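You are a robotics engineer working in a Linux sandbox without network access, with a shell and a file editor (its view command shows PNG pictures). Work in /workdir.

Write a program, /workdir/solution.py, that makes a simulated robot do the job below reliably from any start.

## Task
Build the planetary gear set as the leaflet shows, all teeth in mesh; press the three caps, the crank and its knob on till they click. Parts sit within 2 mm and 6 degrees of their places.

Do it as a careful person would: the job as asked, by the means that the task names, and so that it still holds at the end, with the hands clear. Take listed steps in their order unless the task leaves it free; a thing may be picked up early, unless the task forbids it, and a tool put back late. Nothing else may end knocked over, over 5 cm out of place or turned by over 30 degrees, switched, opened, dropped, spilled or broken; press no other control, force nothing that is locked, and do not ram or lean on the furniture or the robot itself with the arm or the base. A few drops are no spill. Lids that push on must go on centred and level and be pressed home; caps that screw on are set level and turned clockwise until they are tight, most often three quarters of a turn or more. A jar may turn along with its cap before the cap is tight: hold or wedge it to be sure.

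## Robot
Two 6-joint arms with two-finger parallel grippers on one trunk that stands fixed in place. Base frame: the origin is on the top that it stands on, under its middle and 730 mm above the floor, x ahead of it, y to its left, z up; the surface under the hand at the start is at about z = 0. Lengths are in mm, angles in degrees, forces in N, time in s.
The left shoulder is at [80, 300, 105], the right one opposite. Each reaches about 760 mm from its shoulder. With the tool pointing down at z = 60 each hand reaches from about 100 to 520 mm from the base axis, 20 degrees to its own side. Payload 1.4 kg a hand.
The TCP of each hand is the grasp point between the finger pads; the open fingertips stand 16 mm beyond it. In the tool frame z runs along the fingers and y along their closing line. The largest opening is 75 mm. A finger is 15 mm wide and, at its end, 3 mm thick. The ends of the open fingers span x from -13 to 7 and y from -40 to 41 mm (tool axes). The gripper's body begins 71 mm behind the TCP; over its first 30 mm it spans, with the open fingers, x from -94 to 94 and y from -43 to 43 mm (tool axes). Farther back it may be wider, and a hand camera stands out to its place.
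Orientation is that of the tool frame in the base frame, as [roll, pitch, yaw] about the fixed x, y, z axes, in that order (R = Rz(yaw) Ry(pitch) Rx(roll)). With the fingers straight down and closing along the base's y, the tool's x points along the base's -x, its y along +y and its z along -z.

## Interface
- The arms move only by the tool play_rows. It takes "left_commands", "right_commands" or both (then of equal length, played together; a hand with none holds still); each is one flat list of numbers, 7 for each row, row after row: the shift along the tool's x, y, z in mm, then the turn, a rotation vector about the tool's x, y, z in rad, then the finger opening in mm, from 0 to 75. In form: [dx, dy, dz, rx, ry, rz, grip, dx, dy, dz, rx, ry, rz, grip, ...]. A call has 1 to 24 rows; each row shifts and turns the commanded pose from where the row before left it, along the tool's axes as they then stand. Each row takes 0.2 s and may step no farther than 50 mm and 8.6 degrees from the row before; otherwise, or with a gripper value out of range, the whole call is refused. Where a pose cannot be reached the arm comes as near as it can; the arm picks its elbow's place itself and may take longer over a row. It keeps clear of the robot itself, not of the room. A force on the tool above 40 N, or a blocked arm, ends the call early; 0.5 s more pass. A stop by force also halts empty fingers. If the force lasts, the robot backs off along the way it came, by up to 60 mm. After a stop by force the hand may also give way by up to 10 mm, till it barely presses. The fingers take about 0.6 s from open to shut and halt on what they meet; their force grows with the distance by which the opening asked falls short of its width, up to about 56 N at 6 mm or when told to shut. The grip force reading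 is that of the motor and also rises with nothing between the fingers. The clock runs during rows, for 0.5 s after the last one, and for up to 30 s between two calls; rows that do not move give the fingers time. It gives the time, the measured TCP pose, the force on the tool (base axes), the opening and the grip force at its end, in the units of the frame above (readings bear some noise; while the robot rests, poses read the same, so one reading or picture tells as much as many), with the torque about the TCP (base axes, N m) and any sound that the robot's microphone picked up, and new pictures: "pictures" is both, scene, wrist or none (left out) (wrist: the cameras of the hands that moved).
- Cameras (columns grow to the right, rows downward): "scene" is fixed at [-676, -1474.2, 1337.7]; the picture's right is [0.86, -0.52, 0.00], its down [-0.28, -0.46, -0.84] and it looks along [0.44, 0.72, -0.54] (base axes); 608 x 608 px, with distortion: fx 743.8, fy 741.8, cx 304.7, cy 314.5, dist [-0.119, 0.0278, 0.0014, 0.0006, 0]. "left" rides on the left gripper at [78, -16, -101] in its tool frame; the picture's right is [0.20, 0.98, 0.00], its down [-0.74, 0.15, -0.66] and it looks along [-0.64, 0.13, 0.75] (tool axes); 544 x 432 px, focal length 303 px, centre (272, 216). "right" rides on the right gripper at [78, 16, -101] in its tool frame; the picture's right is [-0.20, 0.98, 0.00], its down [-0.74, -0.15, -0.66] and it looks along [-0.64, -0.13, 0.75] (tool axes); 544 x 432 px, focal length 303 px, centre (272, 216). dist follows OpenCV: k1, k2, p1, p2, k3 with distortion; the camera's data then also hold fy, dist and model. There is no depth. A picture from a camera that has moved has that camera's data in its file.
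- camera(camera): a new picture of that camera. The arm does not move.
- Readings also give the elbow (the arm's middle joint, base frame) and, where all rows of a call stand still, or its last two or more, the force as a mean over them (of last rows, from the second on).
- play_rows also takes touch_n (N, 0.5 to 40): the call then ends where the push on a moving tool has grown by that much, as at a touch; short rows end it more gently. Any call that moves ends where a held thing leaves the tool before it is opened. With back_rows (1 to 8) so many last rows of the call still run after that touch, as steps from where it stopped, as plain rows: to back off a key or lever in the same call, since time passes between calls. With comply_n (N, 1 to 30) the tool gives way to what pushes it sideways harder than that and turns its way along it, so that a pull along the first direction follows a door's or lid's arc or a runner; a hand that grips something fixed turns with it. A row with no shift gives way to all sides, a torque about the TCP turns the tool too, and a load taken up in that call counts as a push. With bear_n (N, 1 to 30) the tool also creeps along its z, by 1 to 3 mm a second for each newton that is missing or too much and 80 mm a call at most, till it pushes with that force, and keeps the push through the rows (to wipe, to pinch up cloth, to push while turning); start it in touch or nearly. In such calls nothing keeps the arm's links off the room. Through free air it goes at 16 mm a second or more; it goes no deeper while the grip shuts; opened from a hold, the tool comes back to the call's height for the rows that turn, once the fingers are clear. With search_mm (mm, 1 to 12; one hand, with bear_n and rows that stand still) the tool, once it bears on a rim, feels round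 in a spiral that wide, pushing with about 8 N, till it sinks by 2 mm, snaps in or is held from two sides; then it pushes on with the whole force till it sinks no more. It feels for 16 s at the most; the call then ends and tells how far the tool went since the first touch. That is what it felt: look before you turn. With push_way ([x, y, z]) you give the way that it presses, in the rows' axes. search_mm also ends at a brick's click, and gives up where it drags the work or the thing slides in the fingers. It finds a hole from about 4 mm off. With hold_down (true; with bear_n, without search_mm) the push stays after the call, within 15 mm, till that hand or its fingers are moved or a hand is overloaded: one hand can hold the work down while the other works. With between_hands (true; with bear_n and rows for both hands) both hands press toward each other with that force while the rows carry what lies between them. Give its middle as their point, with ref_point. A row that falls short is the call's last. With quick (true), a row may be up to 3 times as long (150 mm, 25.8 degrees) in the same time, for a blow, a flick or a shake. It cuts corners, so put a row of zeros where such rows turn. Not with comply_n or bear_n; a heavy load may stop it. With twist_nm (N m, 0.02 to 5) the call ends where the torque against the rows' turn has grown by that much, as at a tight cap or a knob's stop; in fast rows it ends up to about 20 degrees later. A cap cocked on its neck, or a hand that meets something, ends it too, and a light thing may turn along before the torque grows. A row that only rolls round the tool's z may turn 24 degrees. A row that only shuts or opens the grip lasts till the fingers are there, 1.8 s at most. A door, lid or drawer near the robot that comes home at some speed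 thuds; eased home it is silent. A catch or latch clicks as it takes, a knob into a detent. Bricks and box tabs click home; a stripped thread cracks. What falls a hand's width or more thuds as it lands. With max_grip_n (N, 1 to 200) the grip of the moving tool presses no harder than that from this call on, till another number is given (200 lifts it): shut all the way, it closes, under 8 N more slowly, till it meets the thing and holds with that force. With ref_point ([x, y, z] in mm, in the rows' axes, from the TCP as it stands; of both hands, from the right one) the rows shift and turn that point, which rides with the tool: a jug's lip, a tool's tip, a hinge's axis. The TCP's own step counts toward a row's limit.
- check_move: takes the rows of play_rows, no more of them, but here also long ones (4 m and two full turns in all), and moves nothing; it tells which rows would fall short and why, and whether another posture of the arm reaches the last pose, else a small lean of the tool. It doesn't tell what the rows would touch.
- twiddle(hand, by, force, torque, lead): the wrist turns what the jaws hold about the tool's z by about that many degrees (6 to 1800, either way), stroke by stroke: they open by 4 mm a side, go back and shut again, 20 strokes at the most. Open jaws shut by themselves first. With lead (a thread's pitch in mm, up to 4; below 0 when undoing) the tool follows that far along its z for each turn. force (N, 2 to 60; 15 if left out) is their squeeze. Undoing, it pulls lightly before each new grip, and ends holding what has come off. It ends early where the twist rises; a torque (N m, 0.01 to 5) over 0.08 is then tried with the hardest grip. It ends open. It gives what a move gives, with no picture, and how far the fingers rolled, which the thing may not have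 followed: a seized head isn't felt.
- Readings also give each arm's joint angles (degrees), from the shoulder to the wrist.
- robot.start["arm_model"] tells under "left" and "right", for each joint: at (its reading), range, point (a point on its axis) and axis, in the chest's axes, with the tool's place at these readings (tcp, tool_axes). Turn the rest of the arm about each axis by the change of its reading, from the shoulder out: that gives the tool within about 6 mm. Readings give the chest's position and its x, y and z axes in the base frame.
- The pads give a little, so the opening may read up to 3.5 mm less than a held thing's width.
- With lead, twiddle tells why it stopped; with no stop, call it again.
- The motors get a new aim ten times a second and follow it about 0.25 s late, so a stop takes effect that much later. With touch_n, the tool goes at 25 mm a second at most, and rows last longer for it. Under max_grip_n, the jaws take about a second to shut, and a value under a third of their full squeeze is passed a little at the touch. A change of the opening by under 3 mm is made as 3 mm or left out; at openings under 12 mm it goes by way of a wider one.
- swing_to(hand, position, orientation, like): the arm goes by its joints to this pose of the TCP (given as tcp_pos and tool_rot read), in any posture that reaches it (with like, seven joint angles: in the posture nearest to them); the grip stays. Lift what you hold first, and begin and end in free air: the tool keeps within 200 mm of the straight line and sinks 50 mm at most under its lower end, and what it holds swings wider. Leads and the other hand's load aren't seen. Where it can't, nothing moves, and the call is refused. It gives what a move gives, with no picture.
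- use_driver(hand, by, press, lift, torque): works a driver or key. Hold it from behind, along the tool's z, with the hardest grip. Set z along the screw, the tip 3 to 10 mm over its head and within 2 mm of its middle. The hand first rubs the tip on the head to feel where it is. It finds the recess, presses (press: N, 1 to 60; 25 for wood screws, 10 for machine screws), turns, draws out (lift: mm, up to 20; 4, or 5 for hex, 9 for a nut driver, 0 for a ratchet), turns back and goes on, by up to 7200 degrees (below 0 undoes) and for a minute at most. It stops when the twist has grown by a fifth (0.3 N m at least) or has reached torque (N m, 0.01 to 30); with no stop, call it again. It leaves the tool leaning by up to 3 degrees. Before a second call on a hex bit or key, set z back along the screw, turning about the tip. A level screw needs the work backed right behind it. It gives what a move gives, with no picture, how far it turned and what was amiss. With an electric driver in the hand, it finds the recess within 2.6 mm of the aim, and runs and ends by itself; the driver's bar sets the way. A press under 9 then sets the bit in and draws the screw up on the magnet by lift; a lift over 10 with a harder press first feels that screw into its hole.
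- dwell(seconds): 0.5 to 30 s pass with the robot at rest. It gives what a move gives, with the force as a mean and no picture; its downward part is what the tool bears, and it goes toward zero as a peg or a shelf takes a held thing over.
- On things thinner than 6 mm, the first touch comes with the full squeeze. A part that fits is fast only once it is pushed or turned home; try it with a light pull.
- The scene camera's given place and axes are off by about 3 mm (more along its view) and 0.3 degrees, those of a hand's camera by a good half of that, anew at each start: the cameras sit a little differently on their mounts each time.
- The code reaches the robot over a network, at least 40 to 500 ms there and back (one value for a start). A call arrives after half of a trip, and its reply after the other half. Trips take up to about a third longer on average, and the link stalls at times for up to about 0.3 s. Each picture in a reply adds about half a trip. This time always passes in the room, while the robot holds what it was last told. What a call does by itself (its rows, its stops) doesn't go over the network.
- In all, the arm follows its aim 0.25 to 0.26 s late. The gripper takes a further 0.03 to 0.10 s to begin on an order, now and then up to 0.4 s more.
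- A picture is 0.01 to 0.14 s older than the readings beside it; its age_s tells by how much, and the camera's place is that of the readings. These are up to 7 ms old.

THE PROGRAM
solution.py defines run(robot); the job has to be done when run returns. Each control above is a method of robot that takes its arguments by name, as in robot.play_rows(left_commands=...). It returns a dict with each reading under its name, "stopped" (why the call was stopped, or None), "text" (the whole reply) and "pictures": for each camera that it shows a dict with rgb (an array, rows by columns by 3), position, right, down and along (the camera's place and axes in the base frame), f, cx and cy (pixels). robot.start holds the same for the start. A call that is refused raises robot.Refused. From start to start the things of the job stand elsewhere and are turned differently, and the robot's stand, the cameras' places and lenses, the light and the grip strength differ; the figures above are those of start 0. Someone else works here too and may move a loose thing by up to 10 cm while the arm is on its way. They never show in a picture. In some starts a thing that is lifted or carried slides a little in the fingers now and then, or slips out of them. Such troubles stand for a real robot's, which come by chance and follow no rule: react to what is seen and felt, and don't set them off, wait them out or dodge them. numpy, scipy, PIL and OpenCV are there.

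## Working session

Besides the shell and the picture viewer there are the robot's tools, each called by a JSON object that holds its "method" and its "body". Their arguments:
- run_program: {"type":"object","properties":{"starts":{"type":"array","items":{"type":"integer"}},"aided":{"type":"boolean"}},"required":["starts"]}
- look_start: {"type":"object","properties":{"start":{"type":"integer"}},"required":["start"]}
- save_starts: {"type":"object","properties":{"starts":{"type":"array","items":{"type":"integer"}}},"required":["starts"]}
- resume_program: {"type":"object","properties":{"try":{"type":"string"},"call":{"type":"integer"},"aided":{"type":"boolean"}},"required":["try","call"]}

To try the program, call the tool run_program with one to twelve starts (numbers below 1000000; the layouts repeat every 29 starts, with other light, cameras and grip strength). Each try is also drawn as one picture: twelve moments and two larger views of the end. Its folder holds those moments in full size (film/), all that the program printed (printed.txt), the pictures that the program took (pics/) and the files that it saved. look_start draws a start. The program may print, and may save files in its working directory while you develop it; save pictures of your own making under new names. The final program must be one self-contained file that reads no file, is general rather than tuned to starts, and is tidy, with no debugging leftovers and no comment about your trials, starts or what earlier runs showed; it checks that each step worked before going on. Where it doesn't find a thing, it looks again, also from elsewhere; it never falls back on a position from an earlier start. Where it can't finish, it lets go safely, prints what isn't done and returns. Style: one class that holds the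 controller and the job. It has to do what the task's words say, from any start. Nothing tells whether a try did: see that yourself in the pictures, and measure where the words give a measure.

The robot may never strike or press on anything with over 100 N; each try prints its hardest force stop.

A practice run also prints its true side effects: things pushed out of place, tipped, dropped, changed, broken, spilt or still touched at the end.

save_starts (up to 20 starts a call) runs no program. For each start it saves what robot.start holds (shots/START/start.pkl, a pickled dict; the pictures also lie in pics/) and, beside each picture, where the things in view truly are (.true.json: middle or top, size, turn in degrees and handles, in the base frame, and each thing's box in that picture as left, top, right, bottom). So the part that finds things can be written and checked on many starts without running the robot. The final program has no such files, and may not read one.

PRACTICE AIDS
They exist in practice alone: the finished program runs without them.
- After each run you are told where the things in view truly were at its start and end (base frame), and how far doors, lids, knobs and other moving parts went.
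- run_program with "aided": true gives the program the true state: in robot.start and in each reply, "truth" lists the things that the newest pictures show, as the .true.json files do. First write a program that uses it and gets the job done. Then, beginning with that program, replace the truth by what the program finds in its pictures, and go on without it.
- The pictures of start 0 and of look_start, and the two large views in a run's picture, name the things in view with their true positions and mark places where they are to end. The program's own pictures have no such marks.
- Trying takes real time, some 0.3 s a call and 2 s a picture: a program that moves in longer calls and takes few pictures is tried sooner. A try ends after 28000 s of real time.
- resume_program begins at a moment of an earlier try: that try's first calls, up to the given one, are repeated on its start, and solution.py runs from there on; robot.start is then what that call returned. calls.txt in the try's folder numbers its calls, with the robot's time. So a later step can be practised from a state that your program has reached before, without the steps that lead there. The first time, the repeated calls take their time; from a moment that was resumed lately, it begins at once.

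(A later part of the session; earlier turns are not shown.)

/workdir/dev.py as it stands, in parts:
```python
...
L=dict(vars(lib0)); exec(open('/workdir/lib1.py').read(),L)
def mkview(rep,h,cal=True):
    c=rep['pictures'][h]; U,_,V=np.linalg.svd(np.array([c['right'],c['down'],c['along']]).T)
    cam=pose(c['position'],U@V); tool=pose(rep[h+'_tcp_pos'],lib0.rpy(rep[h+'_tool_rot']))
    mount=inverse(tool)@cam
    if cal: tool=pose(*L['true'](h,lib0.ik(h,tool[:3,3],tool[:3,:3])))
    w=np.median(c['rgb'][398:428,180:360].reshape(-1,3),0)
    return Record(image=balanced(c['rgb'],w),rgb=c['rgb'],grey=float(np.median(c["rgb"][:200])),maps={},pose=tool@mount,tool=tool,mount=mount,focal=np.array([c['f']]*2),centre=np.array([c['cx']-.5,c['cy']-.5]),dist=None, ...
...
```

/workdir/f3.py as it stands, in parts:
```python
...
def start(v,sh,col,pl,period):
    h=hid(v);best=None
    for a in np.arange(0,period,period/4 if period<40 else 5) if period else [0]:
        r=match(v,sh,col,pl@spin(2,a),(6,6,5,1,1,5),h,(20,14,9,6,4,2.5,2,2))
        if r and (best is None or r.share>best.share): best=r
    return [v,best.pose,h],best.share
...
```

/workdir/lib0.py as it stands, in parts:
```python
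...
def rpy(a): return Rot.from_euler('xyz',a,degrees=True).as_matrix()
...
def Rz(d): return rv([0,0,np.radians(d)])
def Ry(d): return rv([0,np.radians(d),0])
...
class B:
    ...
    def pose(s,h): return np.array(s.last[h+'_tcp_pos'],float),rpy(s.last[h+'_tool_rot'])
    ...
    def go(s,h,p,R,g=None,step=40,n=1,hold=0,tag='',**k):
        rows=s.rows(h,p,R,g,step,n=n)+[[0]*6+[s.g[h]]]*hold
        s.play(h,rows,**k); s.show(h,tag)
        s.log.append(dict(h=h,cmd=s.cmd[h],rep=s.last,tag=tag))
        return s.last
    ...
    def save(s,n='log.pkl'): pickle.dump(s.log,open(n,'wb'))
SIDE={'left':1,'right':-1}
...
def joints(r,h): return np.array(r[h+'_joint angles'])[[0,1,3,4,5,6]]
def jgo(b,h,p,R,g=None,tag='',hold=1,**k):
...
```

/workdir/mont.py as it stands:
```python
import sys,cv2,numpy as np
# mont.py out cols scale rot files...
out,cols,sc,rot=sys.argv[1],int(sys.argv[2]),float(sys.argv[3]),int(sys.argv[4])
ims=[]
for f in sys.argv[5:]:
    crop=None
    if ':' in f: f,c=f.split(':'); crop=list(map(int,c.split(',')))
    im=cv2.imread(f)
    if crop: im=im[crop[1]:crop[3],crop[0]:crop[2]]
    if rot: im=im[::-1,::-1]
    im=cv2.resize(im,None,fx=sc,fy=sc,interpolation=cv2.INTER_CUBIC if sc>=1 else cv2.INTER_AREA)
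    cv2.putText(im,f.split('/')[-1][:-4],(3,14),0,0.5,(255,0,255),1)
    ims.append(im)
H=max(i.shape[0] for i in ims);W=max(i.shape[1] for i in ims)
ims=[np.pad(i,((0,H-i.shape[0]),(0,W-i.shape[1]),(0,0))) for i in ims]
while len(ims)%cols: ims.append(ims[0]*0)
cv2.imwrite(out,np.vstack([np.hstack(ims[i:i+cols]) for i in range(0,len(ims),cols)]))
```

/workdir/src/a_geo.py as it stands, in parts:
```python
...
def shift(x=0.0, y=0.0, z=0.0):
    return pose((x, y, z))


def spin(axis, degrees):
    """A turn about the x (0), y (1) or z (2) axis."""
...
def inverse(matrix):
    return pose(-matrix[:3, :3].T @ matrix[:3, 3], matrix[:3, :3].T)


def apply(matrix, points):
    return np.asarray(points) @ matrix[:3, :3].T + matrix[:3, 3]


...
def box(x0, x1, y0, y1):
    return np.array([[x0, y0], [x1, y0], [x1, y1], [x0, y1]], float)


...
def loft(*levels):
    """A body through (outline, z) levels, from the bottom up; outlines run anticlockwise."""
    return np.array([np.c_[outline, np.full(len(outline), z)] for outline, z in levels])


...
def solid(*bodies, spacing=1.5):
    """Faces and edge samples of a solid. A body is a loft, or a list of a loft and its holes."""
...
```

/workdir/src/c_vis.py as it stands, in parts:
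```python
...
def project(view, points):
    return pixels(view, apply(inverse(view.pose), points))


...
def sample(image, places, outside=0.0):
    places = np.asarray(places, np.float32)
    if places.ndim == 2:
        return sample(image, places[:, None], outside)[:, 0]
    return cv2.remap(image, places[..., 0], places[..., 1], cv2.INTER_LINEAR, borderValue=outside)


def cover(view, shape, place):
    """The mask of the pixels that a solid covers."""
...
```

View /workdir/v/a.png

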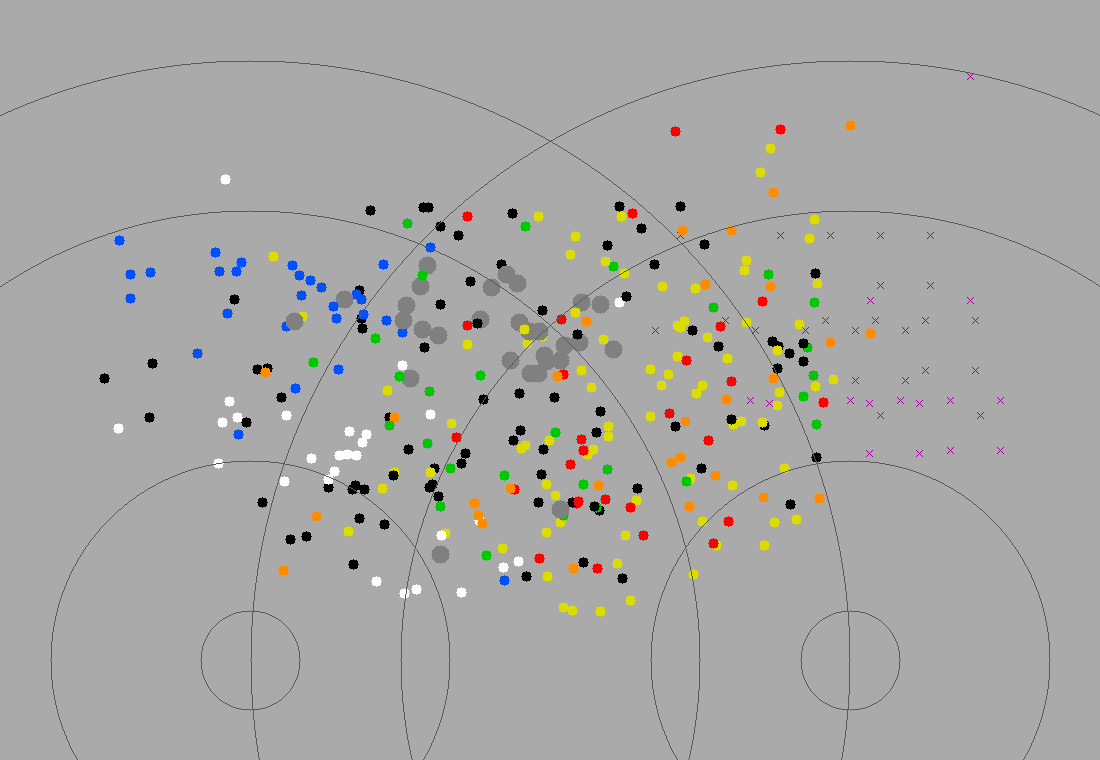

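```bash
cd /workdir && cat > src/d_arm.py <<'EOF'
# ---------------------------------------------------------------- the arms

SIDES = {"left": 1, "right": -1}
DOWN = np.diag([-1.0, 1, -1, 1])
LOWEST = np.array([-148, -88, 24, -88, 2, -118.0])
HIGHEST = np.array([173, 118, 175, 88, 178, 118.0])
WRIST = np.array([-44, 0, -166.3])
# What the readings miss: six joint offsets, four joints' sag in degrees per N m, a shift of the arm.
ERROR_SPREAD = np.array([2, 2, 2, 2, 2, 2, 0.1, 0.15, 0.6, 0.4, 2, 2, 3])
# A finger's sections: z, back, front and thickness, in the tool's axes.
FINGER = np.array([(-71, -60, 9, 24), (-44.5, -47, 7.7, 19.3), (-13, -26.8, 7, 6.9), (8, -11.8, 6.8, 3.5),
                   (12.2, -7, 7.5, 2), (15, -4.7, 5.2, 1.7)])


def chain(side, joints):
    """The joints' places and axes, and the tool's pose."""
    links = [shift(60, 300 * side, 105) @ spin(2, -side * joints[0]), shift(20) @ spin(1, joints[1]),
             shift(z=264) @ spin(1, joints[2] - 90), shift(245, 0, 60) @ spin(1, joints[3] - 90),
             shift(z=-74) @ spin(0, side * (joints[4] - 90)), spin(2, side * joints[5])]
    frames = np.array(list(accumulate(links, np.matmul)))
    axes = frames[np.arange(6), :3, [2, 1, 1, 1, 0, 2]] * np.array([-side, 1, 1, 1, side, side])[:, None]
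    return frames[:, :3, 3], axes, frames[5] @ pose(WRIST) @ DOWN


def joints_for(side, tools):
    """The joint angles for one tool pose or many; NaN where the arm is too short."""
    x, y, z = np.moveaxis(tools[..., :3, 3] + tools[..., :3, :3] @ WRIST - [60, 300 * side, 105], -1, 0)
    bearing = np.arctan2(y, x)
    cos, sin = np.cos(bearing)[..., None], np.sin(bearing)[..., None]
    link = tools[..., :3, :3] * [-1, 1, -1]
    ahead, across = cos * link[..., 0, :] + sin * link[..., 1, :], cos * link[..., 1, :] - sin * link[..., 0, :]
    pitch = np.arctan2(ahead[..., 2], link[..., 2, 2])
    out, up = np.hypot(x, y) - 20 + 74 * np.sin(pitch), z + 74 * np.cos(pitch)
    forearm = math.hypot(245, 60)
    bend = (out ** 2 + up ** 2 - 264 ** 2 - forearm ** 2) / (2 * 264 * forearm)
    bend = np.arccos(np.where(np.abs(bend) <= 1, bend, np.nan))
    shoulder = np.arctan2(out, up) - np.arctan2(forearm * np.sin(bend), 264 + forearm * np.cos(bend))
    elbow = bend + math.atan2(60, 245)
    return np.degrees(np.stack([-side * bearing, shoulder, elbow, pitch + np.pi - shoulder - elbow,
                                np.pi / 2 - side * np.arcsin(np.clip(across[..., 2], -1, 1)),
                                side * np.arctan2(across[..., 0], across[..., 1])], -1))


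def bending(side, joints):
    """How the first ten of an arm's errors turn its joints in this posture."""
    places, axes, tool = chain(side, joints)
    centres = np.vstack([(places[1:4] + places[2:5]) / 2, places[4], apply(tool, [-35, 0, -100])])
    weights = np.array([1.47, 0.98, 0.47, 0.4, 0.9])[:, None] * [0, 0, -9.81e-3]
    torques = [np.cross(centres[j - 1:] - places[j], weights[j - 1:]).sum(axis=0) @ axes[j] for j in range(1, 5)]
    return np.c_[np.eye(6), np.eye(6)[:, 1:5] * torques]


def tool_at(x, y, z, yaw, pitch):
    """A tool pose: the fingers point down, or ahead by the pitch; ahead is away from the hand's camera."""
    return shift(x, y, z) @ spin(2, yaw) @ spin(1, -pitch) @ DOWN


def fingers(opening):
    return solid(*[loft(*[(box(back, front, *sorted([way * opening / 2, way * (opening / 2 + thick)])), z)
                          for z, back, front, thick in FINGER]) for way in (1, -1)], spacing=2)


def finger_balls(opening):
    """Points on the fingers' skin, as balls: x, y, z and radius."""
    balls = []
    for z in (15.3, 12, 8, 2, -5, -13, -24, -36, -50):
        back, front, thick = (np.interp(z, FINGER[:, 0], FINGER[:, k]) for k in (1, 2, 3))
        balls += [(x, way * (opening / 2 + out), z, 0 if z > -10 else 2)
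                  for x in np.linspace(back, front, 3 if z > 10 else 4) for out in (0, thick) for way in (1, -1)]
    return np.array(balls)


def body_balls(side):
    """Balls that fill the gripper's body, its camera and the wrist."""
    rail = [(x, y, -83, 13) for x in (-82, -45, -5) for y in (-45, 0, 45)]
    return np.array(rail + [(-44, 0, -115, 45), (-44, 0, -166, 48), (87, -18 * side, -112, 24),
                            (45, -10 * side, -115, 18)], float)
EOF
cat > k3.py <<'EOF'
from dev import *
from itertools import accumulate
exec(open('src/d_arm.py').read())
E=[]
for s in range(29):
    st=pickle.load(open(f'shots/{s}/start.pkl','rb'))
    for h,sd in SIDES.items():
        T=pose(st[h+'_tcp_pos'],lib0.rpy(st[h+'_tool_rot'])); q=joints_for(sd,T)
        E.append(np.r_[q-lib0.joints(st,h),np.abs(chain(sd,q)[2]-T).max(),np.array(st['chest position'])-[0,0,105],T[:3,3]*[1,sd,1]])
E=np.array(E); print(E.min(0),E.max(0))
q=np.array([30,20,80,50,70,40.]); print(bending(1,q)[:,6:].sum(1),L['grav']('left',q),joints_for(-1,np.array([chain(-1,q)[2]]*2)))
EOF
python k3.py
cat > e6.py <<'EOF'
def run(robot):
    b=B(robot)
    for h,s in SIDE.items():
        def T(r,az,z,pitch): return np.array([60+r*np.cos(np.radians(az)),300*s+r*np.sin(np.radians(az))*s,z]),Rz(az*s)@Ry(-pitch)@DOWN
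        p,R=b.pose(h); b.go(h,p+[-25,0,40],Ry(-6)@DOWN)
        if h=='right' : pass
        for r,az,z,pitch,g in ((330,5,160,6,0),(330,-25,160,6,0),(330,-55,160,6,0),(250,-70,160,-25,0),(240,-10,160,-30,75)):
            jgo(b,h,*T(r,az,z,pitch),g)
            if b.last['stopped'] or 'reach' in b.last['text']: print(b.last['text'][:300])
            b.log[-1]['rep']=robot.camera(camera=h); b.log[-1]['tag']='sv'
        jgo(b,h,*T(230,40,170,0))
    b.log.insert(0,dict(rep=robot.start,tag='start'))
    b.save()
    if abs(robot.start['left_tcp_pos'][0])>0:
        print(list(b.log[2]['rep'].keys()))
        r=robot.check_move(left_commands=[0,0,50,0,0,0,75, 150,0,60,0,0,0,75, -600,0,0,0,0,0,75]); print(r)
EOF
cat lib0.py e6.py > solution.py
```

```text
[ -0.08  -0.13  -0.18  -0.09  -0.01  -0.07   0.    -0.1   -0.2   -0.2  395.1  296.5  103.2 ] [  0.09   0.11   0.15   0.14   0.09   0.1    0.     0.1    0.2    0.3  399.8  298.3  128.  ]
[0.   9.44 6.35 0.77 0.21 0.  ] [ 0.    9.44  6.35  0.77  0.21 -0.04] [[30. 20. 80. 50. 70. 40.]
 [30. 20. 80. 50. 70. 40.]]
```

{"method": "run_program", "body": {"starts": [0,4]}}

```text
start 0: the program ran to its end; ended at 30 s after 25 calls; force stops 0; side effects: none; picture: runs/009_start0/film.png
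truly, at the start (base frame, mm): gear base middle [166.0, 110.0, 18.0], turned -43.0 degrees; ring gear middle [448.0, 400.0, 6.0], turned 81.0 degrees; planet gear middle [404.0, 248.0, 6.0], turned -71.0 degrees; planet gear middle [464.0, 277.0, 6.0], turned -161.0 degrees; sun gear middle [507.0, -82.0, 21.0], turned 120.0 degrees; planet carrier middle [257.0, 332.0, 4.0], turned -72.0 degrees; pin cap middle [430.0, 191.0, 6.0], turned -122.0 degrees; pin cap middle [351.0, 293.0, 6.0], turned -155.0 degrees; crank arm middle [399.0, -36.0, 9.0], turned 104.0 degrees; crank knob middle [382.0, 175.0, 7.0], turned -12.0 degrees; brass sleeve middle [400.0, -275.0, 18.0], turned -82.0 degrees; square stem middle [485.0, -230.0, 60.0], turned -90.0 degrees; vise head middle [390.0, -205.0, 23.0], turned -98.0 degrees; knurled nut middle [320.0, -300.0, 7.0], turned 90.0 degrees; rotary crank middle [317.0, -219.0, 12.0], turned -80.0 degrees; vise pedestal middle [420.0, -420.0, 16.0], turned -90.0 degrees
truly, at the end (base frame, mm): gear base middle [166.0, 110.0, 18.0], turned -43.0 degrees; ring gear middle [448.0, 400.0, 6.0], turned 81.0 degrees; planet gear middle [404.0, 248.0, 6.0], turned -71.0 degrees; planet gear middle [329.0, -91.0, 6.0], turned -19.0 degrees; sun gear middle [507.0, -82.0, 21.0], turned 120.0 degrees; planet carrier middle [257.0, 332.0, 4.0], turned -72.0 degrees; pin cap middle [430.0, 191.0, 6.0], turned -122.0 degrees; crank arm middle [399.0, -36.0, 9.0], turned 104.0 degrees; crank knob middle [382.0, 175.0, 7.0], turned -12.0 degrees; knurled nut middle [320.0, -300.0, 7.0], turned 90.0 degrees; brass sleeve middle [400.0, -275.0, 18.0], turned -82.0 degrees; rotary crank middle [317.0, -219.0, 12.0], turned -80.0 degrees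; vise head middle [390.0, -205.0, 23.0], turned -98.0 degrees; jaw shaft middle [305.0, -430.0, 24.0], turned 90.0 degrees; square stem middle [485.0, -230.0, 60.0], turned -90.0 degrees; vise pedestal middle [420.0, -420.0, 16.0], turned -90.0 degrees
clock: 9.2
left_tcp_pos: [215.7, 38.2, 153.3]
left_tool_rot: [180.0, -2.6, 120.6]
left_wrist_force: [-1.1, 2.1, -0.7]
left_moment: [0.02, -0.07, -0.05]
left_opening: 0.0
left_grip_force: 42.4
left_joint angles: [59.3, 20.0, 0.0, 75.1, 87.6, 90.0, -0.1]
left_elbow: [116.1, 205.0, 352.9]
left hand out
clock: 11.2
left_tcp_pos: [271.1, 86.7, 146.0]
left_tool_rot: [-173.9, -4.5, 136.2]
left_wrist_force: [0.0, -0.9, 0.6]
left_moment: [-0.02, -0.03, 0.02]
left_opening: 74.8
left_grip_force: 0.1
left_joint angles: [42.2, 20.5, 0.0, 76.6, 87.5, 84.0, -1.6]
left_elbow: [143.0, 224.0, 351.9]
left hand ou
clock: 23.6
left_tcp_pos: [324.4, 273.4, 94.9]
left_tool_rot: [-156.7, 10.6, -169.9]
left_wrist_force: [0.5, 0.2, 0.8]
left_moment: [0.04, 0.0, 0.0]
left_opening: 74.8
left_grip_force: 0.1
left_joint angles: [-8.7, -2.6, 0.0, 116.2, 55.2, 67.0, 1.5]
left_elbow: [67.9, 301.2, 369.0]
right_tcp_pos: [2
clock: 25.9
left_tcp_pos: [324.5, 273.3, 94.9]
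left_tool_rot: [-156.7, 10.6, -169.9]
left_wrist_force: [0.3, 0.2, 0.1]
left_moment: [0.04, 0.04, -0.01]
left_opening: 74.8
left_grip_force: 0.1
left_joint angles: [-8.7, -2.6, 0.0, 116.2, 55.2, 67.0, 1.5]
left_elbow: [67.9, 301.2, 369.0]
right_tcp_pos:
['stopped', 'text', 'taken', 'pictures']
{'stopped': None, 'text': "left hand would fall short: row 2, 3 (row 2: the arm would meet the robot's body; short by 19.0 mm and 0.0 degrees; no clear posture reaches the last pose from here)", 'left hand would fall short': "row 2, 3 (row 2: the arm would meet the robot's body; short by 19.0 mm and 0.0 degrees; no clear posture reaches the last pose from here)", 'pictures': {}}

start 4: the program ran to its end; ended at 35 s after 25 calls; force stops 0; side effects: none; picture: runs/009_start4/film.png
truly, at the start (base frame, mm): gear base middle [398.0, 31.0, 18.0], turned -86.0 degrees; ring gear middle [426.0, 194.0, 6.0], turned -173.0 degrees; planet gear middle [187.0, 105.0, 6.0], turned 34.0 degrees; planet gear middle [110.0, -22.0, 6.0], turned 169.0 degrees; planet gear middle [548.0, -210.0, 6.0], turned 17.0 degrees; planet carrier middle [541.0, 325.0, 4.0], turned -23.0 degrees; pin cap middle [514.0, -69.0, 6.0], turned -117.0 degrees; pin cap middle [280.0, 37.0, 6.0], turned 134.0 degrees; pin cap middle [218.0, -22.0, 6.0], turned 146.0 degrees; crank arm middle [299.0, -135.0, 9.0], turned 124.0 degrees; crank knob middle [454.0, -63.0, 7.0], turned -57.0 degrees; vise head middle [390.0, -305.0, 23.0], turned -98.0 degrees; square stem middle [485.0, -330.0, 60.0], turned -90.0 degrees; brass sleeve middle [400.0, -375.0, 18.0], turned -82.0 degrees; rotary crank middle [317.0, -319.0, 12.0], turned -80.0 degrees; knurled nut middle [320.0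, -400.0, 7.0], turned 90.0 degrees
truly, at the end (base frame, mm): gear base middle [398.0, 31.0, 18.0], turned -86.0 degrees; ring gear middle [426.0, 194.0, 6.0], turned -173.0 degrees; planet gear middle [187.0, 105.0, 6.0], turned 34.0 degrees; planet gear middle [110.0, -22.0, 6.0], turned 169.0 degrees; planet gear middle [548.0, -210.0, 6.0], turned 17.0 degrees; sun gear middle [281.0, -255.0, 21.0], turned -162.0 degrees; planet carrier middle [541.0, 325.0, 4.0], turned -23.0 degrees; pin cap middle [514.0, -69.0, 6.0], turned -117.0 degrees; pin cap middle [280.0, 37.0, 6.0], turned 134.0 degrees; pin cap middle [218.0, -22.0, 6.0], turned 146.0 degrees; crank arm middle [299.0, -135.0, 9.0], turned 124.0 degrees; crank knob middle [454.0, -63.0, 7.0], turned -57.0 degrees; rotary crank middle [317.0, -319.0, 12.0], turned -80.0 degrees; vise head middle [390.0, -305.0, 23.0], turned -98.0 degrees; knurled nut middle [320.0, -400.0, 7.0], turned 90.0 degrees; brass sleeve middle [400.0, -375.0, 18.0], turned -82.0 degrees
clock: 10.5
left_tcp_pos: [215.9, 37.8, 153.9]
left_tool_rot: [179.9, -2.6, 120.8]
left_wrist_force: [-0.1, 0.4, 0.4]
left_moment: [-0.04, 0.0, 0.01]
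left_opening: 0.0
left_grip_force: 41.5
left_joint angles: [59.3, 20.1, 0.0, 74.7, 87.8, 90.1, 0.0]
left_elbow: [117.0, 204.8, 353.1]
left hand out of
clock: 13.1
left_tcp_pos: [284.4, 104.2, 142.0]
left_tool_rot: [-172.2, -5.8, 140.8]
left_wrist_force: [-2.2, 2.0, -1.4]
left_moment: [-0.02, -0.04, -0.02]
left_opening: 74.8
left_grip_force: 0.1
left_joint angles: [37.2, 21.1, 0.0, 77.3, 87.7, 82.4, -2.0]
left_elbow: [151.9, 231.0, 350.9]
left hand
clock: 27.7
left_tcp_pos: [320.4, 294.1, 87.7]
left_tool_rot: [-156.3, 8.2, -164.9]
left_wrist_force: [1.3, 1.0, 0.1]
left_moment: [-0.01, 0.01, -0.02]
left_opening: 74.8
left_grip_force: 0.0
left_joint angles: [-13.7, -1.4, 0.0, 116.9, 55.7, 66.5, 1.5]
left_elbow: [73.1, 303.3, 369.0]
right_tcp_pos
clock: 30.5
left_tcp_pos: [320.4, 293.9, 87.8]
left_tool_rot: [-156.3, 8.2, -165.0]
left_wrist_force: [-0.1, -0.1, -0.5]
left_moment: [0.0, 0.01, -0.03]
left_opening: 74.8
left_grip_force: 0.1
left_joint angles: [-13.6, -1.4, 0.0, 116.9, 55.7, 66.5, 1.5]
left_elbow: [73.1, 303.3, 369.0]
right_tcp_po
['stopped', 'text', 'taken', 'pictures']
{'stopped': None, 'text': "left hand would fall short: row 2, 3 (row 2: the arm would meet the robot's body; short by 19.0 mm and 0.0 degrees; no clear posture reaches the last pose from here)", 'left hand would fall short': "row 2, 3 (row 2: the arm would meet the robot's body; short by 19.0 mm and 0.0 degrees; no clear posture reaches the last pose from here)", 'pictures': {}}
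```

```bash
cd /workdir && cat > k4.py <<'EOF'
from dev import *
from itertools import accumulate
exec(open('src/d_arm.py').read())
def T(s,r,az,z,pitch,yaw=0): return tool_at(60+r*np.cos(np.radians(az)),s*(300+r*np.sin(np.radians(az))),z,(az+yaw)*s,pitch)
for a in [(330,0,160,6),(300,0,150,0),(240,0,160,0),(240,0,140,-8),(200,0,150,-8),(170,0,160,0),(170,0,150,-10),(150,0,150,-10),(220,0,120,-15),(230,0,160,0,-90),(260,0,160,0,-90)]:
    print(a,joints_for(1,T(1,*a)))
# coverage
mount={1:None,-1:None}
st=pickle.load(open('shots/1/start.pkl','rb'))
SV=[(330,5,160,6),(330,-25,160,6),(330,-52,160,6),(190,-62,150,-8),(170,-10,150,-10)]
X,Y=np.meshgrid(np.arange(720,-40,-1.),np.arange(550,-550,-1.),indexing='ij'); G=np.stack([X,Y,X*0],-1); cnt=np.zeros(X.shape)
for h,s in SIDES.items():
    v=mkview(st,h,False); v.pose=v.mount
    m=cv2.dilate(cover(v,fingers(0),np.eye(4)),np.ones((15,15),'u1')).astype('f4'); m[320:]=1; m[:10]=1; m[:,:10]=1; m[:,-10:]=1
    for a in SV:
        v.pose=T(s,*a)@v.mount; loc=apply(inverse(v.pose),G)
        cnt+=(sample(m,project(v,G),1.)<.5)&(loc[...,2]>0)&(np.linalg.norm(loc,axis=-1)<480)
import subprocess; subprocess.run('python lay.py >/dev/null',shell=True)
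im=cv2.imread('v/a.png'); im=(im*np.array([.3,.7,1,1.25,1.45])[np.minimum(cnt,4).astype(int)][...,None]).clip(0,255).astype('u1'); cv2.imwrite('v/a.png',im)
EOF
python k4.py
```

```text
(330, 0, 160, 6) [-0.   17.84 75.12 81.04 90.   -0.  ]
(300, 0, 150, 0) [-0.   16.23 80.29 83.49 90.   -0.  ]
(240, 0, 160, 0) [-0.    2.99 93.56 83.45 90.   -0.  ]
(240, 0, 140, -8) [-0.    9.78 92.46 85.76 90.   -0.  ]
(200, 0, 150, -8) [-0.    1.11 99.72 87.17 90.   -0.  ]
(170, 0, 160, 0) [ -0.   -12.13 107.41  84.72  90.    -0.  ]
(170, 0, 150, -10) [ -0.    -3.68 105.05  88.64  90.    -0.  ]
(150, 0, 150, -10) [ -0.    -8.03 108.93  89.1   90.    -0.  ]
(220, 0, 120, -15) [-0.   11.69 97.26 86.05 90.   -0.  ]
(230, 0, 160, 0, -90) [ 10.83  -7.79 103.87  83.93  90.   -79.17]
(260, 0, 160, 0, -90) [  9.61  -1.43  98.04  83.39  90.   -80.39]
```

View /workdir/v/a.png

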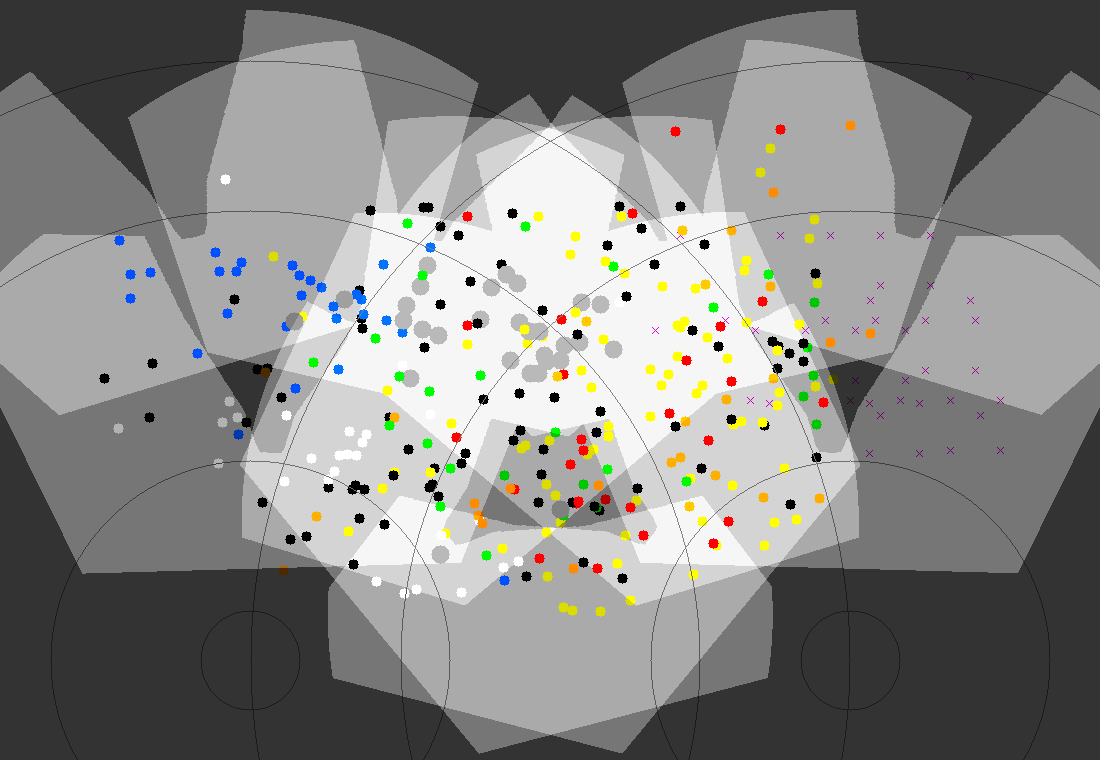

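```bash
cd /workdir
cat > e6.py <<'EOF'
def run(robot):
    b=B(robot)
    for h,s in SIDE.items():
        def T(r,az,z,pitch): return np.array([60+r*np.cos(np.radians(az)),300*s+r*np.sin(np.radians(az))*s,z]),Rz(az*s)@Ry(-pitch)@DOWN
        p,R=b.pose(h); b.go(h,p+[-25,0,40],Ry(-6)@DOWN)
        for r,az,z,pitch,g in ((300,15,160,4,75),(330,-14,160,6,0),(330,-42,160,6,0),(270,-66,160,0,0),(200,-42,160,-3,0),(150,0,160,-5,75)):
            jgo(b,h,*T(r,az,z,pitch),g)
            if b.last['stopped'] or 'reach' in b.last['text']: print(b.last['text'][-300:])
            b.log[-1]['rep']={**b.last,**robot.camera(camera=h)}; b.log[-1]['tag']='sv'
        jgo(b,h,*T(230,40,170,0))
    b.log.insert(0,dict(rep=robot.start,tag='start'))
    b.save()
EOF
cat lib0.py e6.py > solution.py
```

```text
(no output)
```

{"method": "run_program", "body": {"starts": [29,33,41,42,47,56], "aided": true}}

```text
start 29: the program ran to its end; ended at 41 s after 28 calls; force stops 0; side effects: none; picture: runs/010_start29/film.png
truly, at the start (base frame, mm): gear base middle [166.0, 110.0, 18.0], turned -43.0 degrees; ring gear middle [448.0, 400.0, 6.0], turned 81.0 degrees; planet gear middle [404.0, 248.0, 6.0], turned -71.0 degrees; planet gear middle [329.0, -91.0, 6.0], turned -19.0 degrees; planet gear middle [464.0, 277.0, 6.0], turned -161.0 degrees; sun gear middle [507.0, -82.0, 21.0], turned 120.0 degrees; planet carrier middle [257.0, 332.0, 4.0], turned -72.0 degrees; pin cap middle [231.0, 245.0, 6.0], turned -162.0 degrees; pin cap middle [430.0, 191.0, 6.0], turned -122.0 degrees; pin cap middle [351.0, 293.0, 6.0], turned -155.0 degrees; crank arm middle [399.0, -36.0, 9.0], turned 104.0 degrees; crank knob middle [382.0, 175.0, 7.0], turned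 -12.0 degrees; brass sleeve middle [400.0, -275.0, 18.0], turned -82.0 degrees; vise head middle [390.0, -205.0, 23.0], turned -98.0 degrees; rotary crank middle [317.0, -219.0, 12.0], turned -80.0 degrees; vise pedestal middle [420.0, -420.0, 16.0], turned -90.0 degrees
truly, at the end (base frame, mm): gear base middle [166.0, 110.0, 18.0], turned -43.0 degrees; ring gear middle [448.0, 400.0, 6.0], turned 81.0 degrees; planet gear middle [404.0, 248.0, 6.0], turned -71.0 degrees; planet gear middle [329.0, -91.0, 6.0], turned -19.0 degrees; planet gear middle [464.0, 277.0, 6.0], turned -161.0 degrees; sun gear middle [507.0, -82.0, 21.0], turned 120.0 degrees; planet carrier middle [257.0, 332.0, 4.0], turned -72.0 degrees; pin cap middle [231.0, 245.0, 6.0], turned -162.0 degrees; pin cap middle [430.0, 191.0, 6.0], turned -122.0 degrees; pin cap middle [351.0, 293.0, 6.0], turned -155.0 degrees; crank arm middle [399.0, -36.0, 9.0], turned 104.0 degrees; crank knob middle [382.0, 175.0, 7.0], turned -12.0 degrees; jaw shaft middle [305.0, -430.0, 24.0], turned 90.0 degrees; knurled nut middle [320.0, -300.0, 7.0], turned 90.0 degrees; vise pedestal middle [420.0, -420.0, 16.0], turned -90.0 degrees; bobbin rest middle [322.0, -618.0, 23.0], turned -93.0 degrees

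right_opening: 75.0
right_grip_force: 0.0
right_joint angles: [0.4, 26.2, 0.0, 73.4, 81.8, 89.7, 0.4]
right_elbow: [196.9, -299.0, 342.0]
left joints allow a turn about the tool's z of: [30.0, -30.0]
chest position: [-0.0, -0.0, 105.0]
chest axes: [[1.0, 0.0, 0.0], [0.0, 1.0, 0.0], [0.0, 0.0, 1.0]]
out of reach, approached as far as the arm can: row 8 (row 8: joint 4 at its end (1 is at the shoulder); short by 8.0 mm and 2.0 degrees)
right joints allow a turn about the tool's z of: [30.0, -30.0]
chest position: [-0.0, -0.0, 105.0]
chest axes: [[1.0, 0.0, 0.0], [0.0, 1.0, 0.0], [0.0, 0.0, 1.0]]

start 33: the program ran to its end; ended at 41 s after 28 calls; force stops 0; side effects: none; picture: runs/010_start33/film.png
truly, at the start (base frame, mm): gear base middle [398.0, 31.0, 18.0], turned -86.0 degrees; ring gear middle [426.0, 194.0, 6.0], turned -173.0 degrees; planet gear middle [187.0, 105.0, 6.0], turned 34.0 degrees; planet gear middle [110.0, -22.0, 6.0], turned 169.0 degrees; planet gear middle [548.0, -210.0, 6.0], turned 17.0 degrees; sun gear middle [281.0, -255.0, 21.0], turned -162.0 degrees; planet carrier middle [541.0, 325.0, 4.0], turned -23.0 degrees; pin cap middle [514.0, -69.0, 6.0], turned -117.0 degrees; pin cap middle [280.0, 37.0, 6.0], turned 134.0 degrees; pin cap middle [218.0, -22.0, 6.0], turned 146.0 degrees; crank arm middle [299.0, -135.0, 9.0], turned 124.0 degrees; crank knob middle [454.0, -63.0, 7.0], turned -57.0 degrees; vise head middle [390.0, -305.0, 23.0], turned -98.0 degrees; square stem middle [485.0, -330.0, 60.0], turned -90.0 degrees; brass sleeve middle [400.0, -375.0, 18.0], turned -82.0 degrees; knurled nut middle [320.0, -400.0, 7.0], turned 90.0 degrees
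truly, at the end (base frame, mm): gear base middle [398.0, 31.0, 18.0], turned -86.0 degrees; ring gear middle [426.0, 194.0, 6.0], turned -173.0 degrees; planet gear middle [187.0, 105.0, 6.0], turned 34.0 degrees; planet gear middle [110.0, -22.0, 6.0], turned 169.0 degrees; planet gear middle [548.0, -210.0, 6.0], turned 17.0 degrees; sun gear middle [281.0, -255.0, 21.0], turned -162.0 degrees; planet carrier middle [541.0, 325.0, 4.0], turned -23.0 degrees; pin cap middle [514.0, -69.0, 6.0], turned -117.0 degrees; pin cap middle [280.0, 37.0, 6.0], turned 134.0 degrees; pin cap middle [218.0, -22.0, 6.0], turned 146.0 degrees; crank arm middle [299.0, -135.0, 9.0], turned 124.0 degrees; crank knob middle [454.0, -63.0, 7.0], turned -57.0 degrees; knurled nut middle [320.0, -400.0, 7.0], turned 90.0 degrees; jaw shaft middle [305.0, -530.0, 24.0], turned 90.0 degrees; rotary crank middle [317.0, -319.0, 12.0], turned -80.0 degrees; brass sleeve middle [400.0, -375.0, 18.0], turned -82.0 degrees

right_opening: 75.2
right_grip_force: 0.0
right_joint angles: [0.4, 26.3, 0.0, 73.4, 81.9, 89.8, 0.4]
right_elbow: [197.0, -299.0, 341.8]
left joints allow a turn about the tool's z of: [30.0, -30.0]
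chest position: [-0.0, -0.2, 105.1]
chest axes: [[1.0, 0.0, 0.0], [0.0, 1.0, 0.0], [0.0, 0.0, 1.0]]
ut of reach, approached as far as the arm can: row 9 (row 9: joint 4 at its end (1 is at the shoulder); short by 14.0 mm and 5.0 degrees)
right joints allow a turn about the tool's z of: [30.0, -30.0]
chest position: [-0.0, -0.2, 105.1]
chest axes: [[1.0, 0.0, 0.0], [0.0, 1.0, 0.0], [0.0, 0.0, 1.0]]

start 41: the program ran to its end; ended at 32 s after 28 calls; force stops 0; side effects: none; picture: runs/010_start41/film.png
truly, at the start (base frame, mm): gear base middle [433.0, 59.0, 18.0], turned -175.0 degrees; ring gear middle [455.0, 258.0, 6.0], turned -86.0 degrees; planet gear middle [364.0, -127.0, 6.0], turned 46.0 degrees; planet gear middle [299.0, -191.0, 6.0], turned -139.0 degrees; planet gear middle [284.0, -58.0, 6.0], turned -140.0 degrees; sun gear middle [591.0, -230.0, 21.0], turned -56.0 degrees; planet carrier middle [289.0, 201.0, 4.0], turned -28.0 degrees; pin cap middle [492.0, -91.0, 6.0], turned -10.0 degrees; pin cap middle [158.0, -33.0, 6.0], turned -139.0 degrees; pin cap middle [233.0, 121.0, 6.0], turned 143.0 degrees; crank arm middle [528.0, -223.0, 9.0], turned -98.0 degrees; crank knob middle [446.0, -218.0, 7.0], turned 5.0 degrees; vise head middle [390.0, -305.0, 23.0], turned -98.0 degrees; square stem middle [485.0, -330.0, 60.0], turned -90.0 degrees; brass sleeve middle [400.0, -375.0, 18.0], turned -82.0 degrees; rotary crank middle [317.0, -319.0, 12.0], turned -80.0 degrees
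truly, at the end (base frame, mm): gear base middle [433.0, 59.0, 18.0], turned -175.0 degrees; ring gear middle [455.0, 258.0, 6.0], turned -86.0 degrees; planet gear middle [364.0, -127.0, 6.0], turned 46.0 degrees; planet gear middle [299.0, -191.0, 6.0], turned -139.0 degrees; planet gear middle [284.0, -58.0, 6.0], turned -140.0 degrees; sun gear middle [591.0, -230.0, 21.0], turned -56.0 degrees; planet carrier middle [289.0, 201.0, 4.0], turned -28.0 degrees; pin cap middle [492.0, -91.0, 6.0], turned -10.0 degrees; pin cap middle [158.0, -33.0, 6.0], turned -139.0 degrees; pin cap middle [233.0, 121.0, 6.0], turned 143.0 degrees; crank arm middle [528.0, -223.0, 9.0], turned -98.0 degrees; crank knob middle [446.0, -218.0, 7.0], turned 5.0 degrees; knurled nut middle [320.0, -400.0, 7.0], turned 90.0 degrees; jaw shaft middle [305.0, -530.0, 24.0], turned 90.0 degrees; rotary crank middle [317.0, -319.0, 12.0], turned -80.0 degrees; brass sleeve middle [400.0, -375.0, 18.0], turned -82.0 degrees

right_opening: 75.0
right_grip_force: 0.1
right_joint angles: [0.4, 26.3, 0.0, 73.3, 82.0, 89.9, 0.4]
right_elbow: [196.9, -299.0, 342.1]
left joints allow a turn about the tool's z of: [30.0, -30.0]
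chest position: [-0.1, -0.0, 105.1]
chest axes: [[1.0, 0.0, 0.0], [0.0, 1.0, 0.0], [0.0, 0.0, 1.0]]
out of reach, approached as far as the arm can: row 9 (row 9: joint 4 at its end (1 is at the shoulder); short by 7.0 mm and 2.0 degrees)
right joints allow a turn about the tool's z of: [30.0, -30.0]
chest position: [-0.1, -0.0, 105.1]
chest axes: [[1.0, 0.0, 0.0], [0.0, 1.0, 0.0], [0.0, 0.0, 1.0]]

start 42: the program ran to its end; ended at 44 s after 28 calls; force stops 0; side effects: none; picture: runs/010_start42/film.png
truly, at the start (base frame, mm): gear base middle [399.0, 256.0, 18.0], turned 174.0 degrees; ring gear middle [422.0, 420.0, 6.0], turned -107.0 degrees; planet gear middle [377.0, 23.0, 6.0], turned -128.0 degrees; planet gear middle [225.0, -5.0, 6.0], turned -155.0 degrees; planet gear middle [248.0, 156.0, 6.0], turned 118.0 degrees; sun gear middle [283.0, 94.0, 21.0], turned 114.0 degrees; planet carrier middle [269.0, 524.0, 4.0], turned 31.0 degrees; pin cap middle [202.0, 191.0, 6.0], turned -89.0 degrees; pin cap middle [218.0, 288.0, 6.0], turned -142.0 degrees; pin cap middle [201.0, 454.0, 6.0], turned 154.0 degrees; crank arm middle [150.0, 267.0, 9.0], turned -77.0 degrees; crank knob middle [497.0, 143.0, 7.0], turned 27.0 degrees; vise pedestal middle [420.0, -320.0, 16.0], turned -90.0 degrees; jaw shaft middle [305.0, -330.0, 24.0], turned 90.0 degrees; brass sleeve middle [400.0, -175.0, 18.0], turned -82.0 degrees; knurled nut middle [320.0, -200.0, 7.0], turned 90.0 degrees
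truly, at the end (base frame, mm): gear base middle [399.0, 256.0, 18.0], turned 174.0 degrees; ring gear middle [422.0, 420.0, 6.0], turned -107.0 degrees; planet gear middle [377.0, 23.0, 6.0], turned -128.0 degrees; planet gear middle [225.0, -5.0, 6.0], turned -155.0 degrees; planet gear middle [248.0, 156.0, 6.0], turned 118.0 degrees; sun gear middle [283.0, 94.0, 21.0], turned 114.0 degrees; planet carrier middle [269.0, 524.0, 4.0], turned 31.0 degrees; pin cap middle [202.0, 191.0, 6.0], turned -89.0 degrees; pin cap middle [218.0, 288.0, 6.0], turned -142.0 degrees; pin cap middle [201.0, 454.0, 6.0], turned 154.0 degrees; crank arm middle [150.0, 267.0, 9.0], turned -77.0 degrees; crank knob middle [497.0, 143.0, 7.0], turned 27.0 degrees; jaw shaft middle [305.0, -330.0, 24.0], turned 90.0 degrees; bobbin rest middle [322.0, -518.0, 23.0], turned -93.0 degrees; vise pedestal middle [420.0, -320.0, 16.0], turned -90.0 degrees; sight screen middle [447.0, -539.0, 33.0], turned -86.0 degrees
0]
right_opening: 75.0
right_grip_force: 0.0
right_joint angles: [0.4, 26.3, 0.0, 73.4, 81.8, 89.8, 0.4]
right_elbow: [197.0, -299.0, 342.1]
left joints allow a turn about the tool's z of: [30.0, -30.0]
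chest position: [0.0, 0.1, 105.1]
chest axes: [[1.0, 0.0, 0.0], [0.0, 1.0, 0.0], [0.0, 0.0, 1.0]]
 out of reach, approached as far as the arm can: row 9 (row 9: joint 4 at its end (1 is at the shoulder); short by 14.0 mm and 5.0 degrees)
right joints allow a turn about the tool's z of: [30.0, -30.0]
chest position: [0.0, 0.1, 105.1]
chest axes: [[1.0, 0.0, 0.0], [0.0, 1.0, 0.0], [0.0, 0.0, 1.0]]

start 47: the program ran to its end; ended at 32 s after 28 calls; force stops 0; side effects: none; picture: runs/010_start47/film.png
truly, at the start (base frame, mm): gear base middle [378.0, -29.0, 18.0], turned -2.0 degrees; ring gear middle [473.0, 120.0, 6.0], turned -176.0 degrees; planet gear middle [335.0, -152.0, 6.0], turned 84.0 degrees; planet gear middle [396.0, -249.0, 6.0], turned -6.0 degrees; planet gear middle [185.0, -75.0, 6.0], turned 67.0 degrees; sun gear middle [394.0, -170.0, 21.0], turned 29.0 degrees; planet carrier middle [355.0, 148.0, 4.0], turned -177.0 degrees; pin cap middle [514.0, -130.0, 6.0], turned 134.0 degrees; pin cap middle [233.0, 222.0, 6.0], turned 72.0 degrees; pin cap middle [246.0, 9.0, 6.0], turned -119.0 degrees; crank arm middle [595.0, -300.0, 9.0], turned -141.0 degrees; crank knob middle [345.0, -263.0, 7.0], turned -99.0 degrees; vise head middle [390.0, -355.0, 23.0], turned -98.0 degrees; rotary crank middle [317.0, -369.0, 12.0], turned -80.0 degrees; brass sleeve middle [400.0, -425.0, 18.0], turned -82.0 degrees; knurled nut middle [320.0, -450.0, 7.0], turned 90.0 degrees
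truly, at the end (base frame, mm): gear base middle [378.0, -29.0, 18.0], turned -2.0 degrees; ring gear middle [473.0, 120.0, 6.0], turned -176.0 degrees; planet gear middle [335.0, -152.0, 6.0], turned 84.0 degrees; planet gear middle [396.0, -249.0, 6.0], turned -6.0 degrees; planet gear middle [185.0, -75.0, 6.0], turned 67.0 degrees; sun gear middle [394.0, -170.0, 21.0], turned 29.0 degrees; planet carrier middle [355.0, 148.0, 4.0], turned -177.0 degrees; pin cap middle [514.0, -130.0, 6.0], turned 134.0 degrees; pin cap middle [233.0, 222.0, 6.0], turned 72.0 degrees; pin cap middle [246.0, 9.0, 6.0], turned -119.0 degrees; crank arm middle [595.0, -300.0, 9.0], turned -141.0 degrees; crank knob middle [345.0, -263.0, 7.0], turned -99.0 degrees; knurled nut middle [320.0, -450.0, 7.0], turned 90.0 degrees; rotary crank middle [317.0, -369.0, 12.0], turned -80.0 degrees; jaw shaft middle [305.0, -580.0, 24.0], turned 90.0 degrees; brass sleeve middle [400.0, -425.0, 18.0], turned -82.0 degrees

right_opening: 74.9
right_grip_force: 0.1
right_joint angles: [0.5, 26.3, 0.0, 72.4, 82.8, 89.9, 0.8]
right_elbow: [197.1, -299.0, 341.9]
left joints allow a turn about the tool's z of: [30.0, -30.0]
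chest position: [-0.0, -0.0, 105.1]
chest axes: [[1.0, 0.0, 0.0], [0.0, 1.0, 0.0], [0.0, 0.0, 1.0]]
ut of reach, approached as far as the arm can: row 9 (row 9: joint 4 at its end (1 is at the shoulder); short by 14.0 mm and 5.0 degrees)
right joints allow a turn about the tool's z of: [30.0, -30.0]
chest position: [-0.0, -0.0, 105.1]
chest axes: [[1.0, 0.0, 0.0], [0.0, 1.0, 0.0], [0.0, 0.0, 1.0]]

start 56: the program ran to its end; ended at 36 s after 28 calls; force stops 0; side effects: none; picture: runs/010_start56/film.png
truly, at the start (base frame, mm): gear base middle [400.0, 147.0, 18.0], turned -178.0 degrees; ring gear middle [367.0, 353.0, 6.0], turned -112.0 degrees; planet gear middle [391.0, 26.0, 6.0], turned -156.0 degrees; planet gear middle [275.0, 25.0, 6.0], turned -96.0 degrees; planet gear middle [447.0, -74.0, 6.0], turned -9.0 degrees; sun gear middle [504.0, 83.0, 21.0], turned -85.0 degrees; planet carrier middle [249.0, 216.0, 4.0], turned 110.0 degrees; pin cap middle [144.0, 24.0, 6.0], turned 24.0 degrees; pin cap middle [510.0, 180.0, 6.0], turned 151.0 degrees; pin cap middle [339.0, -165.0, 6.0], turned -59.0 degrees; crank arm middle [197.0, 68.0, 9.0], turned -2.0 degrees; crank knob middle [213.0, -46.0, 7.0], turned 42.0 degrees; brass sleeve middle [400.0, -275.0, 18.0], turned -82.0 degrees; vise head middle [390.0, -205.0, 23.0], turned -98.0 degrees; vise pedestal middle [420.0, -420.0, 16.0], turned -90.0 degrees; jaw shaft middle [305.0, -430.0, 24.0], turned 90.0 degrees
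truly, at the end (base frame, mm): gear base middle [400.0, 147.0, 18.0], turned -178.0 degrees; ring gear middle [367.0, 353.0, 6.0], turned -112.0 degrees; planet gear middle [391.0, 26.0, 6.0], turned -156.0 degrees; planet gear middle [275.0, 25.0, 6.0], turned -96.0 degrees; planet gear middle [447.0, -74.0, 6.0], turned -9.0 degrees; sun gear middle [504.0, 83.0, 21.0], turned -85.0 degrees; planet carrier middle [249.0, 216.0, 4.0], turned 110.0 degrees; pin cap middle [144.0, 24.0, 6.0], turned 24.0 degrees; pin cap middle [510.0, 180.0, 6.0], turned 151.0 degrees; pin cap middle [339.0, -165.0, 6.0], turned -59.0 degrees; crank arm middle [197.0, 68.0, 9.0], turned -2.0 degrees; crank knob middle [213.0, -46.0, 7.0], turned 42.0 degrees; jaw shaft middle [305.0, -430.0, 24.0], turned 90.0 degrees; knurled nut middle [320.0, -300.0, 7.0], turned 90.0 degrees; vise pedestal middle [420.0, -420.0, 16.0], turned -90.0 degrees; bobbin rest middle [322.0, -618.0, 23.0], turned -93.0 degrees
]
right_opening: 75.0
right_grip_force: 0.2
right_joint angles: [0.4, 26.3, 0.0, 72.5, 82.9, 89.8, 0.1]
right_elbow: [197.1, -299.0, 342.1]
left joints allow a turn about the tool's z of: [30.0, -30.0]
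chest position: [0.2, -0.1, 104.9]
chest axes: [[1.0, 0.0, 0.0], [0.0, 1.0, 0.0], [0.0, 0.0, 1.0]]
 out of reach, approached as far as the arm can: row 8 (row 8: joint 4 at its end (1 is at the shoulder); short by 8.0 mm and 2.0 degrees)
right joints allow a turn about the tool's z of: [30.0, -30.0]
chest position: [0.2, -0.1, 104.9]
chest axes: [[1.0, 0.0, 0.0], [0.0, 1.0, 0.0], [0.0, 0.0, 1.0]]
```

```bash
cd /workdir; ls runs/010_start29/pics; python mont.py v/b.png 4 0.7 1 $(ls runs/010_start42/pics/*.png | grep -v 000_ | head -12)
```

```text
000_left.json
000_left.png
000_right.json
000_right.png
000_scene.json
000_scene.png
003_left.json
003_left.png
006_left.json
006_left.png
008_left.json
008_left.png
011_left.json
011_left.png
013_left.json
013_left.png
016_left.json
016_left.png
021_right.json
021_right.png
023_right.json
023_right.png
026_right.json
026_right.png
028_right.json
028_right.png
031_right.json
031_right.png
033_right.json
033_right.png
```

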